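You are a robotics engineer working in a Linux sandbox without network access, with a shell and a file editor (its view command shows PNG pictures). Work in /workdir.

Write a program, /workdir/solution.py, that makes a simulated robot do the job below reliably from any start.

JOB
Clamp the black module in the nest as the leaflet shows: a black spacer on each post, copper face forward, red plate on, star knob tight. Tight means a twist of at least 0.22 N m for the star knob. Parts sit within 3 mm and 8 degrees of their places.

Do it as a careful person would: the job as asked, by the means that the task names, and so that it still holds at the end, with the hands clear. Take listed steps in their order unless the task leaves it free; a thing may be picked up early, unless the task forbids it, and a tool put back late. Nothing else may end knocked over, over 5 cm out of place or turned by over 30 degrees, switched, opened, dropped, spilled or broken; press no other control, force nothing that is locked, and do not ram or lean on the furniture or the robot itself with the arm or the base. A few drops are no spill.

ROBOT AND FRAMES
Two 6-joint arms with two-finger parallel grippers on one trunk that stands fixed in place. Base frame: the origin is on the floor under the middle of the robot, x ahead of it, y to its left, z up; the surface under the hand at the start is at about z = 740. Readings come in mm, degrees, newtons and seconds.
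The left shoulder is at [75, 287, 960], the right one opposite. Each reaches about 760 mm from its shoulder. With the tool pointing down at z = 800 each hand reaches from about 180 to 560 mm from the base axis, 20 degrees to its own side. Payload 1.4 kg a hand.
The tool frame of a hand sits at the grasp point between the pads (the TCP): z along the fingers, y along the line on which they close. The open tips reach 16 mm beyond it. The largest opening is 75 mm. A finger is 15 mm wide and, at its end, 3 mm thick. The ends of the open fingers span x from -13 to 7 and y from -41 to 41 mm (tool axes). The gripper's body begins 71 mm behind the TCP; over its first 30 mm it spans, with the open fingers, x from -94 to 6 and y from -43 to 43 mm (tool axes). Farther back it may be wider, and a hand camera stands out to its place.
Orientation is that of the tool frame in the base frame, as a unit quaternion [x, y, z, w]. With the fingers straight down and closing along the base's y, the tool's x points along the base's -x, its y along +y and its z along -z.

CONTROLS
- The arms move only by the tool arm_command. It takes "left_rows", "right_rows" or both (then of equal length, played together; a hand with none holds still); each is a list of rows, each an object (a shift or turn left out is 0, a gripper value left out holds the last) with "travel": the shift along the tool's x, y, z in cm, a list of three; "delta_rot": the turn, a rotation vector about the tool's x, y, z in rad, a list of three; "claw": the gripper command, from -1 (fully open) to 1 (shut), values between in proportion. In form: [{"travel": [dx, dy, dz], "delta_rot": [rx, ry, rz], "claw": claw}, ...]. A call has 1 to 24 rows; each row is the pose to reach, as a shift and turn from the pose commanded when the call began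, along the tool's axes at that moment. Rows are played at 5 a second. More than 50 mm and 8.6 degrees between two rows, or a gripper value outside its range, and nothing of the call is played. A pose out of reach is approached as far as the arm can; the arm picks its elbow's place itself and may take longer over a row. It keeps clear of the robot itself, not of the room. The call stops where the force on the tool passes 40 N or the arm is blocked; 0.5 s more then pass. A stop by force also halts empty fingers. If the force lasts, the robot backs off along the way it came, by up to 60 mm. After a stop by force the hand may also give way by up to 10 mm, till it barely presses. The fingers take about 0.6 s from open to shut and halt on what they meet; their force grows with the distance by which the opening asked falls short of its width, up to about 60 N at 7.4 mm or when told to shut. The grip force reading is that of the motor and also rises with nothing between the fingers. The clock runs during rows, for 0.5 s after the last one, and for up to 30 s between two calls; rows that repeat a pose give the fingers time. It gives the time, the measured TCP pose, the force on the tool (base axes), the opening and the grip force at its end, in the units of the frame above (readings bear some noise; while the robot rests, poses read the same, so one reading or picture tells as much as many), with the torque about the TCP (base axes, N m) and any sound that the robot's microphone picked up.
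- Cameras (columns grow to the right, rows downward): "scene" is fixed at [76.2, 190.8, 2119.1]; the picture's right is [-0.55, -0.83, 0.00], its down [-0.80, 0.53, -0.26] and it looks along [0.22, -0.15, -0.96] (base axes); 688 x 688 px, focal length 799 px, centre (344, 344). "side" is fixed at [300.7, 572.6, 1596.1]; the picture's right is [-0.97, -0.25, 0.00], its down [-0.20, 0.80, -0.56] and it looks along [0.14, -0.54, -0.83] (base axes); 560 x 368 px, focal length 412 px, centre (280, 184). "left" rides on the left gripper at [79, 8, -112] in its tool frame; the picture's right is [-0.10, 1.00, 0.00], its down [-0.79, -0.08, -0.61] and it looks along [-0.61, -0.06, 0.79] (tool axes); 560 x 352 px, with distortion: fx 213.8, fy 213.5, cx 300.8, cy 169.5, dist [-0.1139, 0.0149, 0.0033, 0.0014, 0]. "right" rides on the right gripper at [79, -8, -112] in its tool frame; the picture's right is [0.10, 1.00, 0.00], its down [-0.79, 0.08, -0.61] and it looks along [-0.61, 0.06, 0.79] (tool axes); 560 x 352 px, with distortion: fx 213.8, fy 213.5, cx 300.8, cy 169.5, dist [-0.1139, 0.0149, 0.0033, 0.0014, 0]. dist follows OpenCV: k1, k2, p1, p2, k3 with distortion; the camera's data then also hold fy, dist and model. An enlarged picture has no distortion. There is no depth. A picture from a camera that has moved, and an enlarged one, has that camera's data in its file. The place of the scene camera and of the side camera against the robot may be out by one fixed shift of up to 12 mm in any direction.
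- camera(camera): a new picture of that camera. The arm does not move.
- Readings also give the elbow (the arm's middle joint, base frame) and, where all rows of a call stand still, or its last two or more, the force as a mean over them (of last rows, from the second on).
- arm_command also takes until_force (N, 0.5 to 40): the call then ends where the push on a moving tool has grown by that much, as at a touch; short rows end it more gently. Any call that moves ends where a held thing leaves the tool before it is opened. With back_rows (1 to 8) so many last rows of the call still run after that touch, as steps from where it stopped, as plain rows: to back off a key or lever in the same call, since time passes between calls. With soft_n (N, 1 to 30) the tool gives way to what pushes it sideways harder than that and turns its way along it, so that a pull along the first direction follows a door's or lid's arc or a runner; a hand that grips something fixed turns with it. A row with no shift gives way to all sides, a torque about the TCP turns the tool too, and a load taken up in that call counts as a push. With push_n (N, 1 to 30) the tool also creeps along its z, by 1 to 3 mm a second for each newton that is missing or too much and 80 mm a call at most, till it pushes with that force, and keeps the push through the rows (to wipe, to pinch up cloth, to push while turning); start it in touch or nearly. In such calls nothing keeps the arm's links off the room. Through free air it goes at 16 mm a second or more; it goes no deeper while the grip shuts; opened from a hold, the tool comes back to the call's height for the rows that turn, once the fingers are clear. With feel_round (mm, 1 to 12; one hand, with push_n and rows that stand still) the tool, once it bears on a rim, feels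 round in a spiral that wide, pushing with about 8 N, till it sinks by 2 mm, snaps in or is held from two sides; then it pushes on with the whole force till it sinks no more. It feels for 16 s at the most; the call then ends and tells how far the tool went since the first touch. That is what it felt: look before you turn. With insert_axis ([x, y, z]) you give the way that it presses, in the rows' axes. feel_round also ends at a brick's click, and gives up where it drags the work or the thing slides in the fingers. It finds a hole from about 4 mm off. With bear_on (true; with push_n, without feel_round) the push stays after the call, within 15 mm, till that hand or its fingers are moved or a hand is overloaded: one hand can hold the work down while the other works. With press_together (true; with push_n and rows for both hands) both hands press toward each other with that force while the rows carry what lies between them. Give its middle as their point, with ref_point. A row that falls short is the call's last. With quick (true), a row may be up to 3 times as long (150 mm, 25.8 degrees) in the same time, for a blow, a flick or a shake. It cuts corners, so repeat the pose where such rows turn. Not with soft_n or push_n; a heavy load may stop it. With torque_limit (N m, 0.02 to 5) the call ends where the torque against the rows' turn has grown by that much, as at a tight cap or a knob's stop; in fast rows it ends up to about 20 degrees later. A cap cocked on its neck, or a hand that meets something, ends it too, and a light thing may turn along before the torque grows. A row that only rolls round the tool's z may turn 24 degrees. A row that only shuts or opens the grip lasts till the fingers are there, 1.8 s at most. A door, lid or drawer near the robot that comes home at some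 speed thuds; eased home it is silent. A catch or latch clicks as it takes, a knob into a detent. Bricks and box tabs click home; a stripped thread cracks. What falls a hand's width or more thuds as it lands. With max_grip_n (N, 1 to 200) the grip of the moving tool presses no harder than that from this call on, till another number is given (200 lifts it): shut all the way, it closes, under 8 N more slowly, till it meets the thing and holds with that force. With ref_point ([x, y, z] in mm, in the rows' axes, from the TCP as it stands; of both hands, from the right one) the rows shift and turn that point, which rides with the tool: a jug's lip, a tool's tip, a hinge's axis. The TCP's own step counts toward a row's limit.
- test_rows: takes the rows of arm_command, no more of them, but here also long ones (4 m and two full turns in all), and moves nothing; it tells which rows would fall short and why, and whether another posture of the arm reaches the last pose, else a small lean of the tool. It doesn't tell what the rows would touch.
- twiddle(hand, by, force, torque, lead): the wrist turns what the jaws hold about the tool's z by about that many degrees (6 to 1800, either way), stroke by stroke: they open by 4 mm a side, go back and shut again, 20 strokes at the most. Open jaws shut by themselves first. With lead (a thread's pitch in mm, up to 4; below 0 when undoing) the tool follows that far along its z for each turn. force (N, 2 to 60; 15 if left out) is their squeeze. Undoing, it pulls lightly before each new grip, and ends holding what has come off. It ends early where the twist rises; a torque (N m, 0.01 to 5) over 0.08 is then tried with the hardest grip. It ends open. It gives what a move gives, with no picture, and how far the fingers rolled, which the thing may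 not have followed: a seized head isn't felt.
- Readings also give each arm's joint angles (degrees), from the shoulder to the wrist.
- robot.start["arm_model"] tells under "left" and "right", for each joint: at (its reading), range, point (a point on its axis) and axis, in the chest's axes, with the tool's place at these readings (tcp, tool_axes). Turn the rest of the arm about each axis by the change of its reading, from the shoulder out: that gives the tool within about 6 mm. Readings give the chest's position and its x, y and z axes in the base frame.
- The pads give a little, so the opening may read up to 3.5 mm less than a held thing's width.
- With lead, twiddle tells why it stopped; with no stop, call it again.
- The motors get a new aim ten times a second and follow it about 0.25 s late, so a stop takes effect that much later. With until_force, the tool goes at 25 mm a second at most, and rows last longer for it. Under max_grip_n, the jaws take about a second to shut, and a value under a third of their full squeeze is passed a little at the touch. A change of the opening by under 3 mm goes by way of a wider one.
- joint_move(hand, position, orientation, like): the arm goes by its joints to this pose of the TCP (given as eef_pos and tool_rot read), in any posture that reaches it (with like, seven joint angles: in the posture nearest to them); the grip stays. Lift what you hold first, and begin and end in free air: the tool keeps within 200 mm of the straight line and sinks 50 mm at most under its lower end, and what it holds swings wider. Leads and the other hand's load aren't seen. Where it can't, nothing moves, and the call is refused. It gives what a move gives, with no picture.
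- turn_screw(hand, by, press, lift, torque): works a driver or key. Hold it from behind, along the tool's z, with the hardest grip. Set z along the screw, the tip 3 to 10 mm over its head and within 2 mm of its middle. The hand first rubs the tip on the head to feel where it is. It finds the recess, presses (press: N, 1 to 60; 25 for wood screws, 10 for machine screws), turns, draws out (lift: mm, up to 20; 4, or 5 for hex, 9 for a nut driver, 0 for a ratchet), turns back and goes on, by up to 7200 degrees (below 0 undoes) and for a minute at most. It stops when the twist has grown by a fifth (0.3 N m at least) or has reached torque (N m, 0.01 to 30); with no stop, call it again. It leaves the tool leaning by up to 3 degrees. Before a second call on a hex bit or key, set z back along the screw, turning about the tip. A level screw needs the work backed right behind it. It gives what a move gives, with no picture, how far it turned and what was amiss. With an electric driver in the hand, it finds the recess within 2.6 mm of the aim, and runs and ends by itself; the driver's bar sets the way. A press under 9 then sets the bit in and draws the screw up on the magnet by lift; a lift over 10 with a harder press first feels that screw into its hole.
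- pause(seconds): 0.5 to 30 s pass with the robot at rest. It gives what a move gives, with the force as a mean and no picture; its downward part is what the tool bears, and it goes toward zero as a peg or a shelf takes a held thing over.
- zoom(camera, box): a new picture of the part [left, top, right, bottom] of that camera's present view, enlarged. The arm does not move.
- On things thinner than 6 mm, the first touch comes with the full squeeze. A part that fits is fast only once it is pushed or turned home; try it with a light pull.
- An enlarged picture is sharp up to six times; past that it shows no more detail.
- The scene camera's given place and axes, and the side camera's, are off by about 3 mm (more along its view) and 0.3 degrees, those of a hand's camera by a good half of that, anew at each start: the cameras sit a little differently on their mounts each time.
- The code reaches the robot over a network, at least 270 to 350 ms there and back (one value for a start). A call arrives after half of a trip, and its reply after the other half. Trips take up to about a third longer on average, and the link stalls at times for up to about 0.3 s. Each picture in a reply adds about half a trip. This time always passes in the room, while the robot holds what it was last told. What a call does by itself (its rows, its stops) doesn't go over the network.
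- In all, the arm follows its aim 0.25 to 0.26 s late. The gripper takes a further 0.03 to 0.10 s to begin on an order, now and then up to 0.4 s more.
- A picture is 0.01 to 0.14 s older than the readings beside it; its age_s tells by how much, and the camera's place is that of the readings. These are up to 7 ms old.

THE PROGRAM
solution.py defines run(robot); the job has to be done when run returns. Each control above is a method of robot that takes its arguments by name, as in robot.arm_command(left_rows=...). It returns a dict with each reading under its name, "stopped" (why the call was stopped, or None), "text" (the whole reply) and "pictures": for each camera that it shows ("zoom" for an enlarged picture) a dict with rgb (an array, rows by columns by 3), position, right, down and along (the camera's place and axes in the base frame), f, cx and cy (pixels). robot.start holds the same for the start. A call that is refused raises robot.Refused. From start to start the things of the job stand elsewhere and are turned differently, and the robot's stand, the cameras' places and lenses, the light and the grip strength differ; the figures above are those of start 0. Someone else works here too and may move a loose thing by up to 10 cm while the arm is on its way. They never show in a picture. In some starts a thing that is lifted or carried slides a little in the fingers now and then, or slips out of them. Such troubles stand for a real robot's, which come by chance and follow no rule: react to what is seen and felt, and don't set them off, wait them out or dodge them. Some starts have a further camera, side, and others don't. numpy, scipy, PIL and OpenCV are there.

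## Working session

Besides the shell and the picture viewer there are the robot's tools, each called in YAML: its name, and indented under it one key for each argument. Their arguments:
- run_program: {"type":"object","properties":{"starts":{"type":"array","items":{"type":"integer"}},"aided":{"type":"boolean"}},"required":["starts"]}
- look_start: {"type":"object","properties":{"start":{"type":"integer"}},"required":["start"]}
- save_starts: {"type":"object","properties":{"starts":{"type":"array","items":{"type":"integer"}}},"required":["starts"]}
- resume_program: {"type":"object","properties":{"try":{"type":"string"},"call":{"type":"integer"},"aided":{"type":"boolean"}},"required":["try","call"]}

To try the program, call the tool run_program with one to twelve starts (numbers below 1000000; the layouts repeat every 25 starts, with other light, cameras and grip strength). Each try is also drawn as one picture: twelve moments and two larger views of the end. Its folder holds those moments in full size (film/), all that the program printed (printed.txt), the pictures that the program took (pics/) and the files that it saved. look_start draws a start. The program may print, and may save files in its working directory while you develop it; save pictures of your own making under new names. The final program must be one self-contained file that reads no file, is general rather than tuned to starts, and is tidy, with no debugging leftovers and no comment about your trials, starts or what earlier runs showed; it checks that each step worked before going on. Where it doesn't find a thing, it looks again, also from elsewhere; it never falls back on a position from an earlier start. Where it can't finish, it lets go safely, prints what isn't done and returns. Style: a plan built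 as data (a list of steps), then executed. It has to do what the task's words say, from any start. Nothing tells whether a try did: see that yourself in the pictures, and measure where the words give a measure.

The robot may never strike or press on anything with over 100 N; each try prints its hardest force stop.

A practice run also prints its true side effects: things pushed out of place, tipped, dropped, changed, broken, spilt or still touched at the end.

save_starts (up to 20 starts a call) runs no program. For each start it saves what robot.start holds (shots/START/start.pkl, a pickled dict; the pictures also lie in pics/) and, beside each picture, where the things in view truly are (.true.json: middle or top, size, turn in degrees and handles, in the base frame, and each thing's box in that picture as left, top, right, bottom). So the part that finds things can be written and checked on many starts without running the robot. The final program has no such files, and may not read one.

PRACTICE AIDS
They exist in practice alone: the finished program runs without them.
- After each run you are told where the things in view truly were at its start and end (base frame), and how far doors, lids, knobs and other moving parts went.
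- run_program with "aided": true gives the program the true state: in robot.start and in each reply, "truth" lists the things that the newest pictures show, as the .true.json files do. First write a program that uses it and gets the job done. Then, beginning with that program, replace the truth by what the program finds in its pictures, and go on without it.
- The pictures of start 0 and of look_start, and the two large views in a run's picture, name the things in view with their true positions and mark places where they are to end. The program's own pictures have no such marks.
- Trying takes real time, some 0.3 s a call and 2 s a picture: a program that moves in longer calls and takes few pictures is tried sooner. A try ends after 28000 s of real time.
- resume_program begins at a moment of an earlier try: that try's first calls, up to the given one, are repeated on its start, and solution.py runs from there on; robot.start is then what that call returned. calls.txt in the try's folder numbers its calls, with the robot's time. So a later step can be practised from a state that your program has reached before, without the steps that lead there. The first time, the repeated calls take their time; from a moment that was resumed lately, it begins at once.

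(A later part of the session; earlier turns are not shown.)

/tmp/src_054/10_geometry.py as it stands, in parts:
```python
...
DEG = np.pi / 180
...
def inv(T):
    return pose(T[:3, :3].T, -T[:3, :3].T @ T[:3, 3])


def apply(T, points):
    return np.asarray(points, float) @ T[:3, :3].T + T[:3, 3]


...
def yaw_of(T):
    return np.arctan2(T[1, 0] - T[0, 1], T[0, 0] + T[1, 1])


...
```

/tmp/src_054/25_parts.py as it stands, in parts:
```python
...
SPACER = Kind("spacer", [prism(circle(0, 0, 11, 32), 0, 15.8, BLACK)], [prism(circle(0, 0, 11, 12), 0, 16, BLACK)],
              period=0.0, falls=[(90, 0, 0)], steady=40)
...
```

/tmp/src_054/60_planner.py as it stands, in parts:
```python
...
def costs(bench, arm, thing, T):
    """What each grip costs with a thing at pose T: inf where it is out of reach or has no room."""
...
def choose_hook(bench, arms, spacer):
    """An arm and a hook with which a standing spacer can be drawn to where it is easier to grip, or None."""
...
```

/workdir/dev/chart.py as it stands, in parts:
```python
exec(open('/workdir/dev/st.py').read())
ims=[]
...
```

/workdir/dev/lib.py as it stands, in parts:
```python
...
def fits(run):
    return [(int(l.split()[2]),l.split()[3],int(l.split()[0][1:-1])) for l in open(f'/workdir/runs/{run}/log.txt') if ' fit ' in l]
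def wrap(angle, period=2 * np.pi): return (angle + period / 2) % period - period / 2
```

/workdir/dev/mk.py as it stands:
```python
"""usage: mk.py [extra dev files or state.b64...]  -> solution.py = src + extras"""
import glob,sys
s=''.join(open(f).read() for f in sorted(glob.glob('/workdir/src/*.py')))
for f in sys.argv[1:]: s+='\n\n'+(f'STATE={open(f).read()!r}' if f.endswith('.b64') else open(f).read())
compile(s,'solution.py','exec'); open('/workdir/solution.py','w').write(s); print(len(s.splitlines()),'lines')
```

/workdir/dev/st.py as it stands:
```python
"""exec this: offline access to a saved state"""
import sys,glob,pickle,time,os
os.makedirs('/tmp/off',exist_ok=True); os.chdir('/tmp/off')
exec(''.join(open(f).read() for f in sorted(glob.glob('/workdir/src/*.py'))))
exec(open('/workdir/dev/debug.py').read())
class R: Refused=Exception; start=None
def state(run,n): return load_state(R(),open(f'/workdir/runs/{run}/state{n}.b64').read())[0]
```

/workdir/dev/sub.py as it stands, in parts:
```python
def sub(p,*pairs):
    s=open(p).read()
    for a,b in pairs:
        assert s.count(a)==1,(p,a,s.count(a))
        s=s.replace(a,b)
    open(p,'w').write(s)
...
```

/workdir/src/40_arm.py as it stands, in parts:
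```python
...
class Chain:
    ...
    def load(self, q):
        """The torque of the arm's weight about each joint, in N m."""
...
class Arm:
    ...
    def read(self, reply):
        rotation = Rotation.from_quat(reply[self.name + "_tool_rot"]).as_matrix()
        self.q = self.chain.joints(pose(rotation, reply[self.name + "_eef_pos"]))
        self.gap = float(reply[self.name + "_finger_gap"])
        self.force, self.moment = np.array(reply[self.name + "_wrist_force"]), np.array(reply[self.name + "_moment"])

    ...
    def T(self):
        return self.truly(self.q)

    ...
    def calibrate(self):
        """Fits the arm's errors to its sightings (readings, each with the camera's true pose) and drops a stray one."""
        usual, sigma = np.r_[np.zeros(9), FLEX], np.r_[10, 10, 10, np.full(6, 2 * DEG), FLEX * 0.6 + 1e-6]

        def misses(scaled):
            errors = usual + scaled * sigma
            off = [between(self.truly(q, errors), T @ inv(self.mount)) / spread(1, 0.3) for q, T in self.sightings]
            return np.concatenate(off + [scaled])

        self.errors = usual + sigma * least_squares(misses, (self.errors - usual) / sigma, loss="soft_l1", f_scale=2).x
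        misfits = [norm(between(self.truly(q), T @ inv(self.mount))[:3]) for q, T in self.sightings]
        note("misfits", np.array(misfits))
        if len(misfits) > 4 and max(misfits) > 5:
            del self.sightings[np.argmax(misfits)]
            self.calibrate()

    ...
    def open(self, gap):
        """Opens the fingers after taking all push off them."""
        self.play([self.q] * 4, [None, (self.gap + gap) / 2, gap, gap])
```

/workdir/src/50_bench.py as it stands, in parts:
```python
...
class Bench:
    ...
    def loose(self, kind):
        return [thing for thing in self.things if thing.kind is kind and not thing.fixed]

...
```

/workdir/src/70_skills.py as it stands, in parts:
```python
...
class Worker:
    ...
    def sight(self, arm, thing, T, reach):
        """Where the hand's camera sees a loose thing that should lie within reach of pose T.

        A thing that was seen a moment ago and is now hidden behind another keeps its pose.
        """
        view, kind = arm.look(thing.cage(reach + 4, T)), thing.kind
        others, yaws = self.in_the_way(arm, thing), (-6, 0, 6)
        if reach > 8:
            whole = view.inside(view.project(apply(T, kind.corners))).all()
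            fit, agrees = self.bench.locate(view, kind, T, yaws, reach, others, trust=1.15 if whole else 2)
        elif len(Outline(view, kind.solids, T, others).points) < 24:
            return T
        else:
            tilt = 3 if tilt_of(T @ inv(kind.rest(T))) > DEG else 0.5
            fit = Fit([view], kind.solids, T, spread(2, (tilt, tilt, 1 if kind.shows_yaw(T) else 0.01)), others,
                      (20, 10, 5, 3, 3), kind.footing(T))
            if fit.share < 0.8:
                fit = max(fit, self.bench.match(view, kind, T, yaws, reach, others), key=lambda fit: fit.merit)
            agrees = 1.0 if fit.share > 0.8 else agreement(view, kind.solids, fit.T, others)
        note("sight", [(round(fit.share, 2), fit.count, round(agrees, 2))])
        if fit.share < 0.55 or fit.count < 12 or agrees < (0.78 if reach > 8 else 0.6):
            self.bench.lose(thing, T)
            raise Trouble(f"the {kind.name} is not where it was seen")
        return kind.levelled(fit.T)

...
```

View /tmp/m.png

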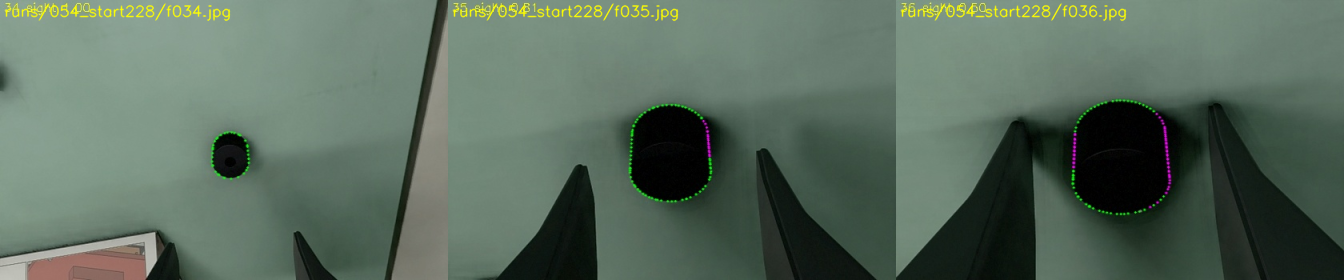

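```bash
cd /workdir; export OMP_NUM_THREADS=1; cat > /tmp/e7.py <<'E'
exec(open('/workdir/dev/sub.py').read())
A='/workdir/src/40_arm.py'; S='/workdir/src/70_skills.py'
sub(A,("max(misfits) > 5:","max(misfits) > 7:"))
sub(S,("""        if fit.share < 0.55 or fit.count < 12 or agrees < (0.78 if reach > 8 else 0.6):
""","""        shaded = reach <= 8 and agrees > 0.97
        if fit.share < (0.35 if shaded else 0.55) or fit.count < 12 or agrees < (0.78 if reach > 8 else 0.6):
"""))
E
python3 /tmp/e7.py; python3 dev/stat.py 047 049 050_start21 050_start220 050_start221 050_start223 050_start224 050_start24 054 | cut -c1-150 | grep -v "^0.*[0-9] $"
```

```text
047_start121 [65]wigg:spacer [122]wigg:spacer [214]wigg:module [249]TROU:plate [299]wigg:knob [309]wigg:knob
047_start200 [197]wigg:plate [229]wigg:knob
047_start201 [160]wigg:spacer [241]wigg:knob [249]wigg:knob [259]wigg:knob
047_start202 [222]wigg:knob [233]wigg:knob [245]wigg:knob
047_start203 [60]wigg:spacer [71]TROU:spacer [134]wigg:spacer [162]wigg:spacer
047_start204 [59]wigg:spacer [82]wigg:spacer [206]wigg:knob [215]wigg:knob
047_start40 [90]wigg:spacer [125]TROU:spacer [127]TROU:spacer [129]TROU:spacer [130]TROU:spacer [131]TROU:spacer [132]TROU:spacer [133]TROU:spacer
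047_start65 [113]wigg:spacer [200]TROU:plate
049_start205 [79]wigg:spacer [235]wigg:knob [247]wigg:knob [258]wigg:knob [269]wigg:knob
049_start206 [59]wigg:spacer [84]wigg:spacer [109]wigg:spacer [235]wigg:knob [245]wigg:knob [256]wigg:knob
049_start207 [43]TROU:spacer
049_start208 [78]wigg:spacer [224]wigg:knob
049_start209 [117]wigg:spacer [143]wigg:spacer [244]wigg:knob
049_start210 [64]wigg:spacer [93]wigg:spacer [148]wigg:spacer [158]wigg:spacer
049_start211 [47]TROU:spacer [71]wigg:spacer [152]wigg:spacer [214]STOP:plate [214]TROU:plate [270]wigg:knob
049_start212 [176]wigg:module
049_start213 [115]wigg:spacer [164]wigg:spacer
049_start214 [275]wigg:knob
049_start215 [96]wigg:spacer [120]wigg:spacer [199]TROU:plate [200]STOP:plate [200]TROU:plate
049_start216 [69]TROU:spacer [147]wigg:spacer [197]wigg:plate
050_start218 [175]wigg:module [187]wigg:module [239]wigg:plate [267]wigg:knob [277]wigg:knob [290]wigg:knob
050_start219 [114]wigg:spacer [140]wigg:spacer
050_start220 [120]TROU:spacer [167]wigg:spacer
050_start221 [44]TROU:spacer [69]wigg:spacer [97]wigg:spacer [190]wigg:spacer [292]wigg:knob
050_start223 [83]wigg:spacer [120]wigg:spacer [130]wigg:spacer [141]wigg:spacer [153]TROU:spacer [199]STOP:module [199]TROU:module [242]STOP:module [2
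050_start224 [110]wigg:spacer [120]wigg:spacer
050_start240 [86]wigg:spacer [152]wigg:spacer [171]STOP:module [171]TROU:module [238]wigg:module [291]wigg:knob [303]wigg:knob [312]wigg:knob
054_start222 [63]wigg:spacer [128]wigg:spacer
054_start225 [169]wigg:module [197]wigg:plate
054_start226 [111]TROU:spacer [136]wigg:spacer [171]wigg:spacer
054_start227 [76]TROU:spacer
054_start228 [103]TROU:spacer [126]wigg:spacer [215]wigg:plate
054_start229 [116]wigg:spacer [186]STOP:plate [186]TROU:plate [212]wigg:plate
calibrate - 422 min [  0.71 198.  ] med [  0.91 348.  ] max [  1. 667.]
confirm knob 102 min [ 0.14  0.65 26.    0.89] med [ 0.71  0.98 43.    0.96] max [  1.39   1.   166.     0.99]
confirm module 34 min [ 0.46  0.82 14.    0.93] med [ 0.89  0.99 85.5   0.96] max [  1.3    1.   103.     0.98]
confirm plate 34 min [ 0.    0.85 39.    0.95] med [  0.35   0.98 110.5    0.98] max [  1.71   1.   153.     0.99]
confirm spacer 139 min [ 0.1   0.92 15.    0.91] med [ 0.41  1.   26.    0.97] max [ 0.88  1.   40.    1.  ]
seen knob 54 min [ 0.  -2.4] med [1.07 0.4 ] max [7.47 9.2 ]
seen module 36 min [ 0.22 -4.5 ] med [ 1.23 -1.85] max [ 2.7 18.8]
seen plate 35 min [ 0.14 -1.4 ] med [0.64 0.3 ] max [ 2.84 21.9 ]
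seen spacer 154 min [ 0.  -2.5] med [ 0.93 -0.5 ] max [ 5.44 27.6 ]
shut knob 34 min [-5.  -1.2 -2.  35.2] med [-0.2  0.5 -1.  35.5] max [ 2.2  1.5  2.4 35.8]
shut module 46 min [-3.2 -2.  -2.1 19.2] med [ 0.05 -0.35 -0.8  19.4 ] max [ 4.   2.1  1.1 41.5]
shut plate 46 min [-2.  -1.4 -1.8 11.3] med [-0.5  0.5 -0.5 11.7] max [ 2.3  2.1  0.4 59.8]
shut spacer 144 min [-2.3 -2.3 -2.3 20. ] med [-0.25 -0.2  -0.8  20.6 ] max [ 2.7  1.9  2.6 21. ]
sight knob 102 min [ 0.57 25.    0.94] med [ 0.98 76.5   1.  ] max [  1. 104.   1.]
sight module 144 min [ 0.58 30.    0.79] med [  0.97 137.     1.  ] max [  1. 243.   1.]
sight plate 139 min [ 0.82 73.    0.94] med [  1. 131.   1.] max [  1. 184.   1.]
sight spacer 482 min [0. 0. 0.] med [ 0.99 79.    1.  ] max [  1. 148.   1.]
sight_held knob 130 min [0. 0.] med [ 0.98 61.5 ] max [ 1. 88.]
sight_held module 125 min [0. 0.] med [ 0.86 84.  ] max [  1. 132.]
sight_held plate 94 min [ 0.27 42.  ] med [  0.97 131.5 ] max [  1. 181.]
sight_held spacer 413 min [0. 0.] med [ 0.97 42.  ] max [ 1. 86.]
sight_nest knob 244 min [  0.76 201.  ] med [  0.93 329.  ] max [  0.99 516.  ]
sight_nest module 106 min [  0.8 179. ] med [  0.97 318.5 ] max [  0.99 417.  ]
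sight_nest plate 104 min [ 0.77 37.  ] med [  0.95 131.5 ] max [  1. 604.]
sight_nest spacer 447 min [  0.88 197.  ] med [  0.96 374.  ] max [  1. 565.]
trimmed knob 54 min [0. 7.] med [ 0.54 15.55] max [ 2.76 21.5 ]
trimmed module 36 min [ 0.14 15.8 ] med [ 0.52 21.9 ] max [ 1.7 25.5]
trimmed plate 35 min [ 0.1 20.5] med [ 0.57 26.5 ] max [ 1.49 31.5 ]
trimmed spacer 154 min [ 0.  26.3] med [ 0.5  32.25] max [ 2.88 37.3 ]
```

```bash
cd /workdir; f=$(grep -l "trimmed \[.* 7\. *\]" runs/0[45][04579]_start2*/log.txt runs/047*/log.txt | head -1); echo $f; grep -B22 -A8 "trimmed \[.* 7\. *\]" $f | grep -v "sight_nest" | cut -c1-110; echo; f=$(grep -l "shut \[-5\." runs/0[45][04579]_*/log.txt | head -1); echo $f; grep -B8 -A8 "shut \[-5\." $f | grep -v "fit" | cut -c1-110
```

```text
runs/054_start225/log.txt
[198] down [ 0.  -1.1  1.1] [ 0.2 -0.4 -0.8]
[199] down [-0.6 -0.7  0.4] [-0.1  0.1  0.9]
[200]  fit 74 sight_held 0.93 164 [ 0.6  1.  -0.5  0.1 -0.1  0. ]
[200]  fit 75 sight_held 0.95 164 [ 0.7  1.  -0.5  0.1 -0.2  0.1]
[200] seen [ 0.   0.3 -0.1] [-0.1  0.1  0.9]
[203]  fit 77 confirm 0.98 124 [ 0.1  0.1  0.  -0.  -0.1  0. ]
[203] confirm [ 0.1 -0.1  0. ] 0.98 124 0.96
[203] STEP 7 set the star knob on the stud
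[203] STATE 7
[203] transfer knob left True 27 14.14 [ 437.2 -111.4  740. ] [ 0.  0. 10.]
[208]  fit 78 sight 1.0 46 [-0.5  0.9 -0.8 -0.  -0.  -4.1]
[208] sight [(1.0, 46, 0.99)]
[210]  fit 79 sight 0.99 86 [-1.9 -0.4  1.5  0.2 -0.1 -0.1]
[210] sight [(0.99, 86, 1.0)]
[214]  fit 80 sight 1.0 104 [ 0.4  0.1  1.5  0.3 -0.1 -0. ]
[214] sight [(1.0, 104, 1.0)]
[215] shut [ 2.1 -0.2 -0.   0.2  0.2  0.1] 35.3
[218]  fit 81 sight_held 1.0 82 [ 1.  -0.4  0.3  0.4  0.1 -0. ]
[222] above [-2.2 -3.9  8.1] [0. 0.]
[223] trimmed [-0.3  0.3  7. ]
[224] down [-0.1  1.   2.1] [ 8.5 -4.1 -0.2]
[225] down [-0.2  0.9  0.4] [12.  -6.4  1.1]
[226]  fit 84 sight_held 1.0 79 [ 1.  -0.2  0.3  0.4  0.  -0. ]
[226] seen [ 0.2 -0.1  0.8] [12.  -6.4  1.1]
[229]  fit 86 confirm 1.0 38 [-0.2  0.1 -0.6 -0.1 -0.   0.1]
[229]  fit 87 confirm 0.54 22 [-0.3  0.3  0.3 -0.  -0.1 -0.7]
[229]  fit 88 confirm 0.59 27 [ 0.   0.3  0.3 -0.   0.1  1.1]

runs/049_start215/log.txt
[235] STATE 7
[235] transfer knob left True 20 11.08 [ 351.8 -145.2  740. ] [ 0.  0. 10.]
[240] sight [(1.0, 42, 0.98)]
[242] sight [(0.94, 72, 1.0)]
[246] sight [(0.92, 89, 1.0)]
[249] shut [-5.  -1.2 -0.9  0.1 -1.   0. ] 35.5
[256] above [ 0.4  0.5 16.2] [0. 0.]
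[256] trimmed [ 0.4  0.5 16.2]
[257] down [1.  0.3 0.1] [ 7.5 -5.2  3.5]
[258] down [0.9 0.5 1.1] [ 8.9 -7.1  1.7]
```

```bash
cd /workdir; export OMP_NUM_THREADS=1; cp -r src /tmp/src_055; mkdir -p dev/backup; rm -rf dev/backup/src_055; cp -r src dev/backup/src_055; python3 dev/mk.py dev/debug.py
```

```text
1865 lines
```

run_program:
  starts: [230,231,232,233,234,235,236,237,238,239,241,242]

```text
start 230: the program ran to its end; ended at 813 s after 369 calls; force stops 0; side effects: none; picture: runs/055_start230/film.png
truly, at the start (base frame, mm): sample module middle [583.0, 237.0, 761.0], turned 154.0 degrees; clamp plate middle [520.0, -331.0, 750.0], turned -69.0 degrees; nest spacer middle [441.0, 177.0, 748.0], turned 136.0 degrees; nest spacer middle [384.0, 123.0, 748.0], turned 5.0 degrees; nest spacer middle [484.0, 82.0, 748.0], turned 44.0 degrees; nest spacer middle [402.0, -110.0, 748.0], turned -117.0 degrees; star knob middle [408.0, 1.0, 757.0], turned 89.0 degrees
truly, at the end (base frame, mm): sample module middle [535.0, -73.0, 771.0], turned -90.0 degrees; clamp plate middle [553.0, -72.0, 802.0], turned -90.0 degrees; nest spacer middle [524.0, -138.0, 784.0], turned 101.0 degrees; nest spacer middle [582.0, -138.0, 784.0], turned -30.0 degrees; nest spacer middle [524.0, -8.0, 784.0], turned 38.0 degrees; nest spacer middle [582.0, -8.0, 784.0], turned -117.0 degrees; star knob middle [571.0, -73.0, 815.0], turned -3.0 degrees; electronic load middle [483.0, 670.0, 799.0], turned -90.0 degrees
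The module is clamped and the knob is tight.

start 231: the program ran to its end; ended at 763 s after 351 calls; force stops 0; side effects: none; picture: runs/055_start231/film.png
truly, at the start (base frame, mm): sample module middle [464.0, 34.0, 761.0], turned -111.0 degrees; clamp plate middle [495.0, -400.0, 750.0], turned 38.0 degrees; nest spacer middle [413.0, -167.0, 748.0], turned 157.0 degrees; nest spacer middle [553.0, 125.0, 748.0], turned -170.0 degrees; nest spacer middle [396.0, -56.0, 748.0], turned 28.0 degrees; nest spacer middle [529.0, 14.0, 748.0], turned 118.0 degrees; star knob middle [473.0, -196.0, 757.0], turned -110.0 degrees; electronic load middle [483.0, 620.0, 799.0], turned -90.0 degrees
truly, at the end (base frame, mm): sample module middle [535.0, -123.0, 771.0], turned -90.0 degrees; clamp plate middle [553.0, -123.0, 802.0], turned -90.0 degrees; nest spacer middle [582.0, -188.0, 784.0], turned 143.0 degrees; nest spacer middle [524.0, -188.0, 784.0], turned 147.0 degrees; nest spacer middle [582.0, -58.0, 784.0], turned 18.0 degrees; nest spacer middle [524.0, -58.0, 784.0], turned 107.0 degrees; star knob middle [571.0, -123.0, 815.0], turned -146.0 degrees; electronic load middle [483.0, 620.0, 799.0], turned -90.0 degrees
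The module is clamped and the knob is tight.

start 232: the program ran to its end; ended at 812 s after 370 calls; force stops 0; side effects: none; picture: runs/055_start232/film.png
truly, at the start (base frame, mm): sample module middle [441.0, 135.0, 761.0], turned 172.0 degrees; clamp plate middle [586.0, -265.0, 750.0], turned -155.0 degrees; nest spacer middle [302.0, -78.0, 748.0], turned 77.0 degrees; nest spacer middle [440.0, 70.0, 748.0], turned 179.0 degrees; nest spacer middle [293.0, 125.0, 748.0], turned 25.0 degrees; nest spacer middle [344.0, 19.0, 748.0], turned -120.0 degrees; star knob middle [262.0, 49.0, 757.0], turned 34.0 degrees; nest leaflet middle [641.0, 53.0, 873.0], turned -93.0 degrees
truly, at the end (base frame, mm): sample module middle [435.0, -73.0, 771.0], turned -90.0 degrees; clamp plate middle [453.0, -73.0, 802.0], turned -90.0 degrees; nest spacer middle [424.0, -8.0, 784.0], turned 75.0 degrees; nest spacer middle [424.0, -138.0, 784.0], turned 146.0 degrees; nest spacer middle [482.0, -8.0, 784.0], turned -5.0 degrees; nest spacer middle [482.0, -138.0, 784.0], turned -153.0 degrees; star knob middle [471.0, -73.0, 815.0], turned -127.0 degrees; electronic load middle [383.0, 670.0, 799.0], turned -90.0 degrees; long sleeve middle [398.0, -775.0, 773.0], turned -90.0 degrees
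The module is clamped and the knob is tight.

start 233: the program ran to its end; ended at 776 s after 350 calls; force stops 0; side effects: none; picture: runs/055_start233/film.png
truly, at the start (base frame, mm): sample module middle [373.0, -154.0, 761.0], turned 59.0 degrees; clamp plate middle [475.0, -336.0, 750.0], turned -88.0 degrees; nest spacer middle [497.0, -222.0, 748.0], turned 106.0 degrees; nest spacer middle [504.0, 201.0, 748.0], turned 97.0 degrees; nest spacer middle [408.0, 142.0, 748.0], turned 102.0 degrees; nest spacer middle [532.0, 253.0, 748.0], turned 143.0 degrees; star knob middle [391.0, -319.0, 757.0], turned 83.0 degrees; electronic load middle [433.0, 670.0, 799.0], turned -90.0 degrees; nest leaflet middle [692.0, -73.0, 873.0], turned -90.0 degrees
truly, at the end (base frame, mm): sample module middle [485.0, -72.0, 771.0], turned -90.0 degrees; clamp plate middle [502.0, -73.0, 802.0], turned -90.0 degrees; nest spacer middle [532.0, -138.0, 784.0], turned 111.0 degrees; nest spacer middle [474.0, -138.0, 784.0], turned 60.0 degrees; nest spacer middle [532.0, -8.0, 784.0], turned 86.0 degrees; nest spacer middle [474.0, -8.0, 784.0], turned 114.0 degrees; star knob middle [521.0, -73.0, 815.0], turned 35.0 degrees; electronic load middle [433.0, 670.0, 799.0], turned -90.0 degrees
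Trouble (put a spacer on post 2): the spacer is not where it was seen
The module is clamped and the knob is tight.

start 234: the program ran to its end; ended at 815 s after 371 calls; force stops 0; side effects: none; picture: runs/055_start234/film.png
truly, at the start (base frame, mm): sample module middle [364.0, 200.0, 761.0], turned -94.0 degrees; clamp plate middle [564.0, -292.0, 750.0], turned 36.0 degrees; nest spacer middle [359.0, 321.0, 748.0], turned -31.0 degrees; nest spacer middle [410.0, 174.0, 748.0], turned -47.0 degrees; nest spacer middle [370.0, 104.0, 748.0], turned -90.0 degrees; nest spacer middle [605.0, 387.0, 748.0], turned -52.0 degrees; star knob middle [421.0, -106.0, 757.0], turned 157.0 degrees; long sleeve middle [448.0, -675.0, 773.0], turned -90.0 degrees; long sleeve middle [513.0, -675.0, 773.0], turned -90.0 degrees
truly, at the end (base frame, mm): sample module middle [485.0, 28.0, 771.0], turned -90.0 degrees; clamp plate middle [504.0, 28.0, 802.0], turned -90.0 degrees; nest spacer middle [532.0, 92.0, 784.0], turned -72.0 degrees; nest spacer middle [474.0, 92.0, 784.0], turned -61.0 degrees; nest spacer middle [532.0, -38.0, 784.0], turned -103.0 degrees; nest spacer middle [474.0, -38.0, 784.0], turned -99.0 degrees; star knob middle [521.0, 27.0, 815.0], turned 98.0 degrees; long sleeve middle [448.0, -675.0, 773.0], turned -90.0 degrees; electronic load middle [433.0, 770.0, 799.0], turned -90.0 degrees; long sleeve middle [513.0, -675.0, 773.0], turned -90.0 degrees
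The module is clamped and the knob is tight.

start 235: the program ran to its end; ended at 817 s after 356 calls; force stops 0; side effects: none; picture: runs/055_start235/film.png
truly, at the start (base frame, mm): sample module middle [348.0, 168.0, 761.0], turned 85.0 degrees; clamp plate middle [474.0, -275.0, 750.0], turned 148.0 degrees; nest spacer middle [301.0, 63.0, 748.0], turned 14.0 degrees; nest spacer middle [540.0, 318.0, 748.0], turned -157.0 degrees; nest spacer middle [314.0, 344.0, 748.0], turned 97.0 degrees; nest spacer middle [427.0, 210.0, 748.0], turned -97.0 degrees; star knob middle [385.0, 44.0, 757.0], turned 10.0 degrees; long sleeve middle [398.0, -675.0, 773.0], turned -90.0 degrees; long sleeve middle [463.0, -675.0, 773.0], turned -90.0 degrees; nest leaflet middle [635.0, 37.0, 873.0], turned -93.0 degrees
truly, at the end (base frame, mm): sample module middle [435.0, 28.0, 771.0], turned -90.0 degrees; clamp plate middle [453.0, 26.0, 802.0], turned -90.0 degrees; nest spacer middle [482.0, -38.0, 784.0], turned -12.0 degrees; nest spacer middle [424.0, -38.0, 784.0], turned 148.0 degrees; nest spacer middle [424.0, 92.0, 784.0], turned 51.0 degrees; nest spacer middle [482.0, 92.0, 784.0], turned -104.0 degrees; star knob middle [471.0, 27.0, 815.0], turned -33.0 degrees; long sleeve middle [398.0, -675.0, 773.0], turned -90.0 degrees; electronic load middle [383.0, 770.0, 799.0], turned -90.0 degrees; long sleeve middle [463.0, -675.0, 773.0], turned -90.0 degrees
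The module is clamped and the knob is tight.

start 236: the program ran to its end; ended at 842 s after 367 calls; force stops 0; side effects: none; picture: runs/055_start236/film.png
truly, at the start (base frame, mm): sample module middle [346.0, 185.0, 761.0], turned 98.0 degrees; clamp plate middle [463.0, -219.0, 750.0], turned 172.0 degrees; nest spacer middle [380.0, 77.0, 748.0], turned -75.0 degrees; nest spacer middle [401.0, 128.0, 748.0], turned -120.0 degrees; nest spacer middle [475.0, 195.0, 748.0], turned -28.0 degrees; nest spacer middle [567.0, 314.0, 748.0], turned 97.0 degrees; star knob middle [383.0, -107.0, 757.0], turned 17.0 degrees; nest leaflet middle [691.0, -19.0, 873.0], turned -87.0 degrees
truly, at the end (base frame, mm): sample module middle [485.0, 27.0, 771.0], turned -90.0 degrees; clamp plate middle [503.0, 27.0, 802.0], turned -90.0 degrees; nest spacer middle [532.0, -38.0, 784.0], turned -95.0 degrees; nest spacer middle [532.0, 92.0, 784.0], turned -137.0 degrees; nest spacer middle [474.0, 92.0, 784.0], turned -40.0 degrees; nest spacer middle [474.0, -38.0, 784.0], turned 44.0 degrees; star knob middle [521.0, 27.0, 815.0], turned -13.0 degrees; electronic load middle [433.0, 770.0, 799.0], turned -90.0 degrees; long sleeve middle [513.0, -675.0, 773.0], turned -90.0 degrees
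Trouble (put a spacer on post 1): the spacer is not where it was seen
The module is clamped and the knob is tight.

start 237: the program ran to its end; ended at 852 s after 391 calls; force stops 0; side effects: none; picture: runs/055_start237/film.png
truly, at the start (base frame, mm): sample module middle [445.0, 130.0, 761.0], turned -145.0 degrees; clamp plate middle [443.0, -274.0, 750.0], turned 13.0 degrees; nest spacer middle [522.0, 97.0, 748.0], turned 27.0 degrees; nest spacer middle [374.0, 276.0, 748.0], turned -166.0 degrees; nest spacer middle [323.0, 178.0, 748.0], turned -13.0 degrees; nest spacer middle [412.0, 56.0, 748.0], turned 109.0 degrees; star knob middle [420.0, -154.0, 757.0], turned 63.0 degrees
truly, at the end (base frame, mm): sample module middle [485.0, -74.0, 771.0], turned -90.0 degrees; clamp plate middle [504.0, -74.0, 802.0], turned -90.0 degrees; nest spacer middle [474.0, -8.0, 784.0], turned 2.0 degrees; nest spacer middle [532.0, -8.0, 784.0], turned 175.0 degrees; nest spacer middle [532.0, -138.0, 784.0], turned -60.0 degrees; nest spacer middle [474.0, -138.0, 784.0], turned 58.0 degrees; star knob middle [521.0, -73.0, 815.0], turned 9.0 degrees; electronic load middle [433.0, 670.0, 799.0], turned -90.0 degrees
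Trouble (put a spacer on post 1): the spacer is not where it was seen
Trouble (put a spacer on post 3): the spacer does not sit well in the fingers
Trouble (put a spacer on post 4): the spacer is not where it was seen
The module is clamped and the knob is tight.

start 238: the program ran to its end; ended at 500 s after 241 calls; force stops 0; side effects: none; picture: runs/055_start238/film.png
truly, at the start (base frame, mm): sample module middle [330.0, -59.0, 761.0], turned -132.0 degrees; clamp plate middle [540.0, -279.0, 750.0], turned 76.0 degrees; nest spacer middle [597.0, 293.0, 748.0], turned 143.0 degrees; nest spacer middle [347.0, 213.0, 748.0], turned -140.0 degrees; nest spacer middle [356.0, 151.0, 748.0], turned 127.0 degrees; nest spacer middle [307.0, 53.0, 748.0], turned -30.0 degrees; star knob middle [430.0, -209.0, 757.0], turned -124.0 degrees; nest leaflet middle [626.0, 37.0, 873.0], turned -92.0 degrees
truly, at the end (base frame, mm): sample module middle [330.0, -59.0, 761.0], turned -132.0 degrees; clamp plate middle [540.0, -279.0, 750.0], turned 76.0 degrees; nest spacer middle [597.0, 293.0, 748.0], turned 143.0 degrees; nest spacer middle [424.0, 92.0, 784.0], turned -177.0 degrees; nest spacer middle [482.0, -38.0, 784.0], turned 105.0 degrees; nest spacer middle [482.0, 92.0, 784.0], turned -19.0 degrees; star knob middle [430.0, -209.0, 757.0], turned -124.0 degrees; long sleeve middle [398.0, -675.0, 773.0], turned -90.0 degrees; electronic load middle [383.0, 770.0, 799.0], turned -90.0 degrees; long sleeve middle [463.0, -675.0, 773.0], turned -90.0 degrees
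Trouble (put a spacer on post 2): the spacer is not where it was seen
Trouble (put a spacer on post 4): no grip brings the spacer to its place
Trouble (put a spacer on post 4): no grip brings the spacer to its place
Trouble (put a spacer on post 4): no grip brings the spacer to its place
Trouble (put a spacer on post 4): no grip brings the spacer to its place
Trouble (put a spacer on post 4): no grip brings the spacer to its place
Trouble (put a spacer on post 4): no grip brings the spacer to its place
Not done: put a spacer on post 4; put the module in its pocket, copper face forward; put the red plate on; set the star knob on the stud; tighten the star knob; check the plate and take the hands clear

start 239: the program ran to its end; ended at 907 s after 425 calls; force stops 0; side effects: none; picture: runs/055_start239/film.png
truly, at the start (base frame, mm): sample module middle [493.0, -83.0, 761.0], turned 121.0 degrees; clamp plate middle [469.0, -217.0, 750.0], turned 154.0 degrees; nest spacer middle [572.0, 398.0, 748.0], turned 91.0 degrees; nest spacer middle [429.0, 377.0, 748.0], turned -40.0 degrees; nest spacer middle [459.0, 124.0, 748.0], turned -87.0 degrees; nest spacer middle [445.0, 256.0, 748.0], turned 106.0 degrees; star knob middle [415.0, 9.0, 757.0], turned 24.0 degrees; long sleeve middle [498.0, -625.0, 773.0], turned -90.0 degrees; long sleeve middle [563.0, -625.0, 773.0], turned -90.0 degrees; electronic load middle [483.0, 820.0, 799.0], turned -90.0 degrees
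truly, at the end (base frame, mm): sample module middle [535.0, 77.0, 771.0], turned -90.0 degrees; clamp plate middle [553.0, 78.0, 802.0], turned -90.0 degrees; nest spacer middle [524.0, 12.0, 784.0], turned 48.0 degrees; nest spacer middle [582.0, 142.0, 784.0], turned -76.0 degrees; nest spacer middle [524.0, 142.0, 784.0], turned -107.0 degrees; nest spacer middle [582.0, 12.0, 784.0], turned 75.0 degrees; star knob middle [571.0, 77.0, 815.0], turned 1.0 degrees; long sleeve middle [498.0, -625.0, 773.0], turned -90.0 degrees
The module is clamped and the knob is tight.

start 241: the program ran to its end; ended at 777 s after 336 calls; force stops 0; side effects: none; picture: runs/055_start241/film.png
truly, at the start (base frame, mm): sample module middle [318.0, -69.0, 761.0], turned 96.0 degrees; clamp plate middle [378.0, -381.0, 750.0], turned 178.0 degrees; nest spacer middle [359.0, 190.0, 748.0], turned 50.0 degrees; nest spacer middle [305.0, 190.0, 748.0], turned -54.0 degrees; nest spacer middle [290.0, 27.0, 748.0], turned -93.0 degrees; nest spacer middle [325.0, 106.0, 748.0], turned 140.0 degrees; star knob middle [498.0, -254.0, 757.0], turned 85.0 degrees; nest leaflet middle [624.0, 29.0, 873.0], turned -90.0 degrees
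truly, at the end (base frame, mm): sample module middle [434.0, -73.0, 771.0], turned -90.0 degrees; clamp plate middle [453.0, -73.0, 802.0], turned -89.0 degrees; nest spacer middle [424.0, -8.0, 784.0], turned 23.0 degrees; nest spacer middle [424.0, -138.0, 784.0], turned -93.0 degrees; nest spacer middle [482.0, -138.0, 784.0], turned -127.0 degrees; nest spacer middle [482.0, -8.0, 784.0], turned 117.0 degrees; star knob middle [471.0, -73.0, 815.0], turned -11.0 degrees; electronic load middle [383.0, 670.0, 799.0], turned -90.0 degrees; long sleeve middle [398.0, -775.0, 773.0], turned -90.0 degrees
The module is clamped and the knob is tight.

start 242: the program ran to its end; ended at 738 s after 327 calls; force stops 0; side effects: none; picture: runs/055_start242/film.png
truly, at the start (base frame, mm): sample module middle [386.0, 21.0, 761.0], turned 177.0 degrees; clamp plate middle [408.0, -278.0, 750.0], turned -12.0 degrees; nest spacer middle [499.0, 139.0, 748.0], turned 61.0 degrees; nest spacer middle [376.0, 261.0, 748.0], turned -164.0 degrees; nest spacer middle [313.0, 15.0, 748.0], turned 86.0 degrees; nest spacer middle [360.0, 83.0, 748.0], turned -60.0 degrees; star knob middle [538.0, -191.0, 757.0], turned -73.0 degrees; electronic load middle [433.0, 720.0, 799.0], turned -90.0 degrees; nest leaflet middle [685.0, -77.0, 873.0], turned -90.0 degrees
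truly, at the end (base frame, mm): sample module middle [485.0, -23.0, 771.0], turned -90.0 degrees; clamp plate middle [503.0, -23.0, 802.0], turned -90.0 degrees; nest spacer middle [532.0, 42.0, 784.0], turned 46.0 degrees; nest spacer middle [474.0, 42.0, 784.0], turned 163.0 degrees; nest spacer middle [474.0, -88.0, 784.0], turned 97.0 degrees; nest spacer middle [532.0, -88.0, 784.0], turned -75.0 degrees; star knob middle [521.0, -23.0, 815.0], turned -86.0 degrees; electronic load middle [433.0, 720.0, 799.0], turned -90.0 degrees; long sleeve middle [448.0, -725.0, 773.0], turned -90.0 degrees
The module is clamped and the knob is tight.
```

```bash
cd /workdir; export OMP_NUM_THREADS=1; ls runs/055_start238/*.b64 | xargs -n1 basename | tr '\n' ' '; cat > /tmp/t10.py <<'E'
src=sys_src=__import__('sys').argv[1]
exec(open('/workdir/dev/st.py').read().replace('/workdir/src',src))
import re
for run in ('055_start238','049_start213'):
    n=[int(l[1:l.index(']')]) for l in open(f'/workdir/runs/{run}/log.txt') if 'STATE 4' in l][0]
    w=state(run,n); b=w.bench; s=b.loose(SPACER)[0]
    print(run,n,'spacer',s.T[:3,3],'in leaflet frame',apply(inv(b.leaflet.T),s.T[:3,3]),'leaflet',b.leaflet.T[:2,3],round(yaw_of(b.leaflet.T)/DEG,1),'nest',b.nest.T[:2,3])
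    c=costs(b,w.arms[0],s,s.T); print(' best',c.min(),np.isfinite(c).sum(),'hook',bool(choose_hook(b,w.arms,s)))
E
python3 /tmp/t10.py /workdir/src; python3 /tmp/t10.py /tmp/src_046; python3 -c "
import pickle,numpy as np
o=pickle.load(open('dev/layouts.pkl','rb'))[13]; print(o['nest'],o['leaflet'][:2,3],np.degrees(np.arctan2(o['leaflet'][1,0],o['leaflet'][0,0])))"; grep -B7 -A3 "TROUBLE.*\(post 3\|post 4\)" runs/055_start237/log.txt | cut -c1-110
```

```text
state0.b64 state114.b64 state152.b64 state212.b64 state213.b64 state219.b64 state224.b64 state228.b64 state234.b64 state44.b64 state96.b64 055_start238 212 spacer [596.2 301.7 740. ] in leaflet frame [-225.8   59.1    0. ] leaflet [530.7  77.7] -91.6 nest [452.3  33.4]
 best inf 0 hook False
049_start213 131 spacer [592.6 290.4 740. ] in leaflet frame [-255.3   58.3    0. ] leaflet [527.7  36.7] -91.5 nest [449.   22.5]
 best 17.18017687221338 2 hook True
055_start238 212 spacer [596.2 301.7 740. ] in leaflet frame [-225.8   59.1    0. ] leaflet [530.7  77.7] -91.6 nest [452.3  33.4]
 best inf 0 hook False
049_start213 131 spacer [592.6 290.4 740. ] in leaflet frame [-255.3   58.3    0. ] leaflet [527.7  36.7] -91.5 nest [449.   22.5]
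 best 17.18017687221338 2 hook True
[453.  27.] [532.56641633  36.48839749] -91.76676171429149
[136] trimmed [-0.6  0.2 30.8]
[137] down [-0.8 -1.  26.5] [-4.5  4.1  3.3]
[138] wiggled [ 1.   0.9 17.3] [-5.1  3.7  0.5]
[139] down [1.3 1.5 7.4] [ 1.6 -1.6  2.6]
[140] down [ 2.3  1.1 -0.9] [0.6 0.2 3.2]
[141]  fit 42 sight_held 0.0 0 [0. 0. 0. 0. 0. 0.]
[141]  fit 43 sight_held 0.0 0 [ 0.  0. -0.  0. -0.  0.]
[141] TROUBLE put a spacer on post 3 the spacer does not sit well in the fingers
[145] setting 2 -1.14 [-0.5  0.3  1.1]
[146] setting 7 -1.69 [-5.1  0.8  5.9]
[148] STEP 3 put a spacer on post 3
--
[175]  fit 52 confirm 1.0 28 [-0.1  0.3 -0.2  0.1  0.  -0. ]
[175] confirm [ 0.2  0.2 -0.2] 1.0 28 0.98
[175] STEP 4 put a spacer on post 4
[175] STATE 4
[175] transfer spacer left False 20 42.45 [326.4 178.2 751.3] [ 0. 10.  0.]
[177]  fit 53 sight 0.04 2 [ 0.3  0.   0.1  0.  -0.  -0. ]
[177] sight [(0.04, 2, 0.36)]
[177] TROUBLE put a spacer on post 4 the spacer is not where it was seen
[178] STEP 4 put a spacer on post 4
[178] STATE 4
[181] transfer spacer right True 10 16.59 [402.9  57.1 740. ] [ 0.  0. 10.]
```

```bash
cd /workdir; wc -l src/*.py; grep -n "leaflet" src/*.py | head -60
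```

```text
   89 src/10_geometry.py
   73 src/20_shapes.py
  133 src/25_parts.py
  191 src/30_vision.py
  271 src/40_arm.py
  252 src/50_bench.py
  261 src/60_planner.py
  483 src/70_skills.py
   49 src/80_plan.py
 1802 total
src/25_parts.py:82:def leaflet_kind():
src/25_parts.py:89:    return Kind("leaflet", solids, bulk)
src/25_parts.py:118:NEST, LEAFLET, MODULE, PLATE, KNOB = nest_kind(), leaflet_kind(), module_kind(), plate_kind(), knob_kind()
src/50_bench.py:98:        self.things, self.nest, self.leaflet = [], None, None
src/50_bench.py:181:        """Finds the nest by its dark pocket, and the leaflet behind it."""
src/50_bench.py:194:                self.leaflet = Thing(LEAFLET, on_table(max(fits, key=lambda fit: fit.count).T), fixed=True)
src/50_bench.py:195:                self.things.append(self.leaflet)
src/50_bench.py:232:        across, behind, _ = np.moveaxis(apply(inv(self.leaflet.T), chart.points), -1, 0)
```

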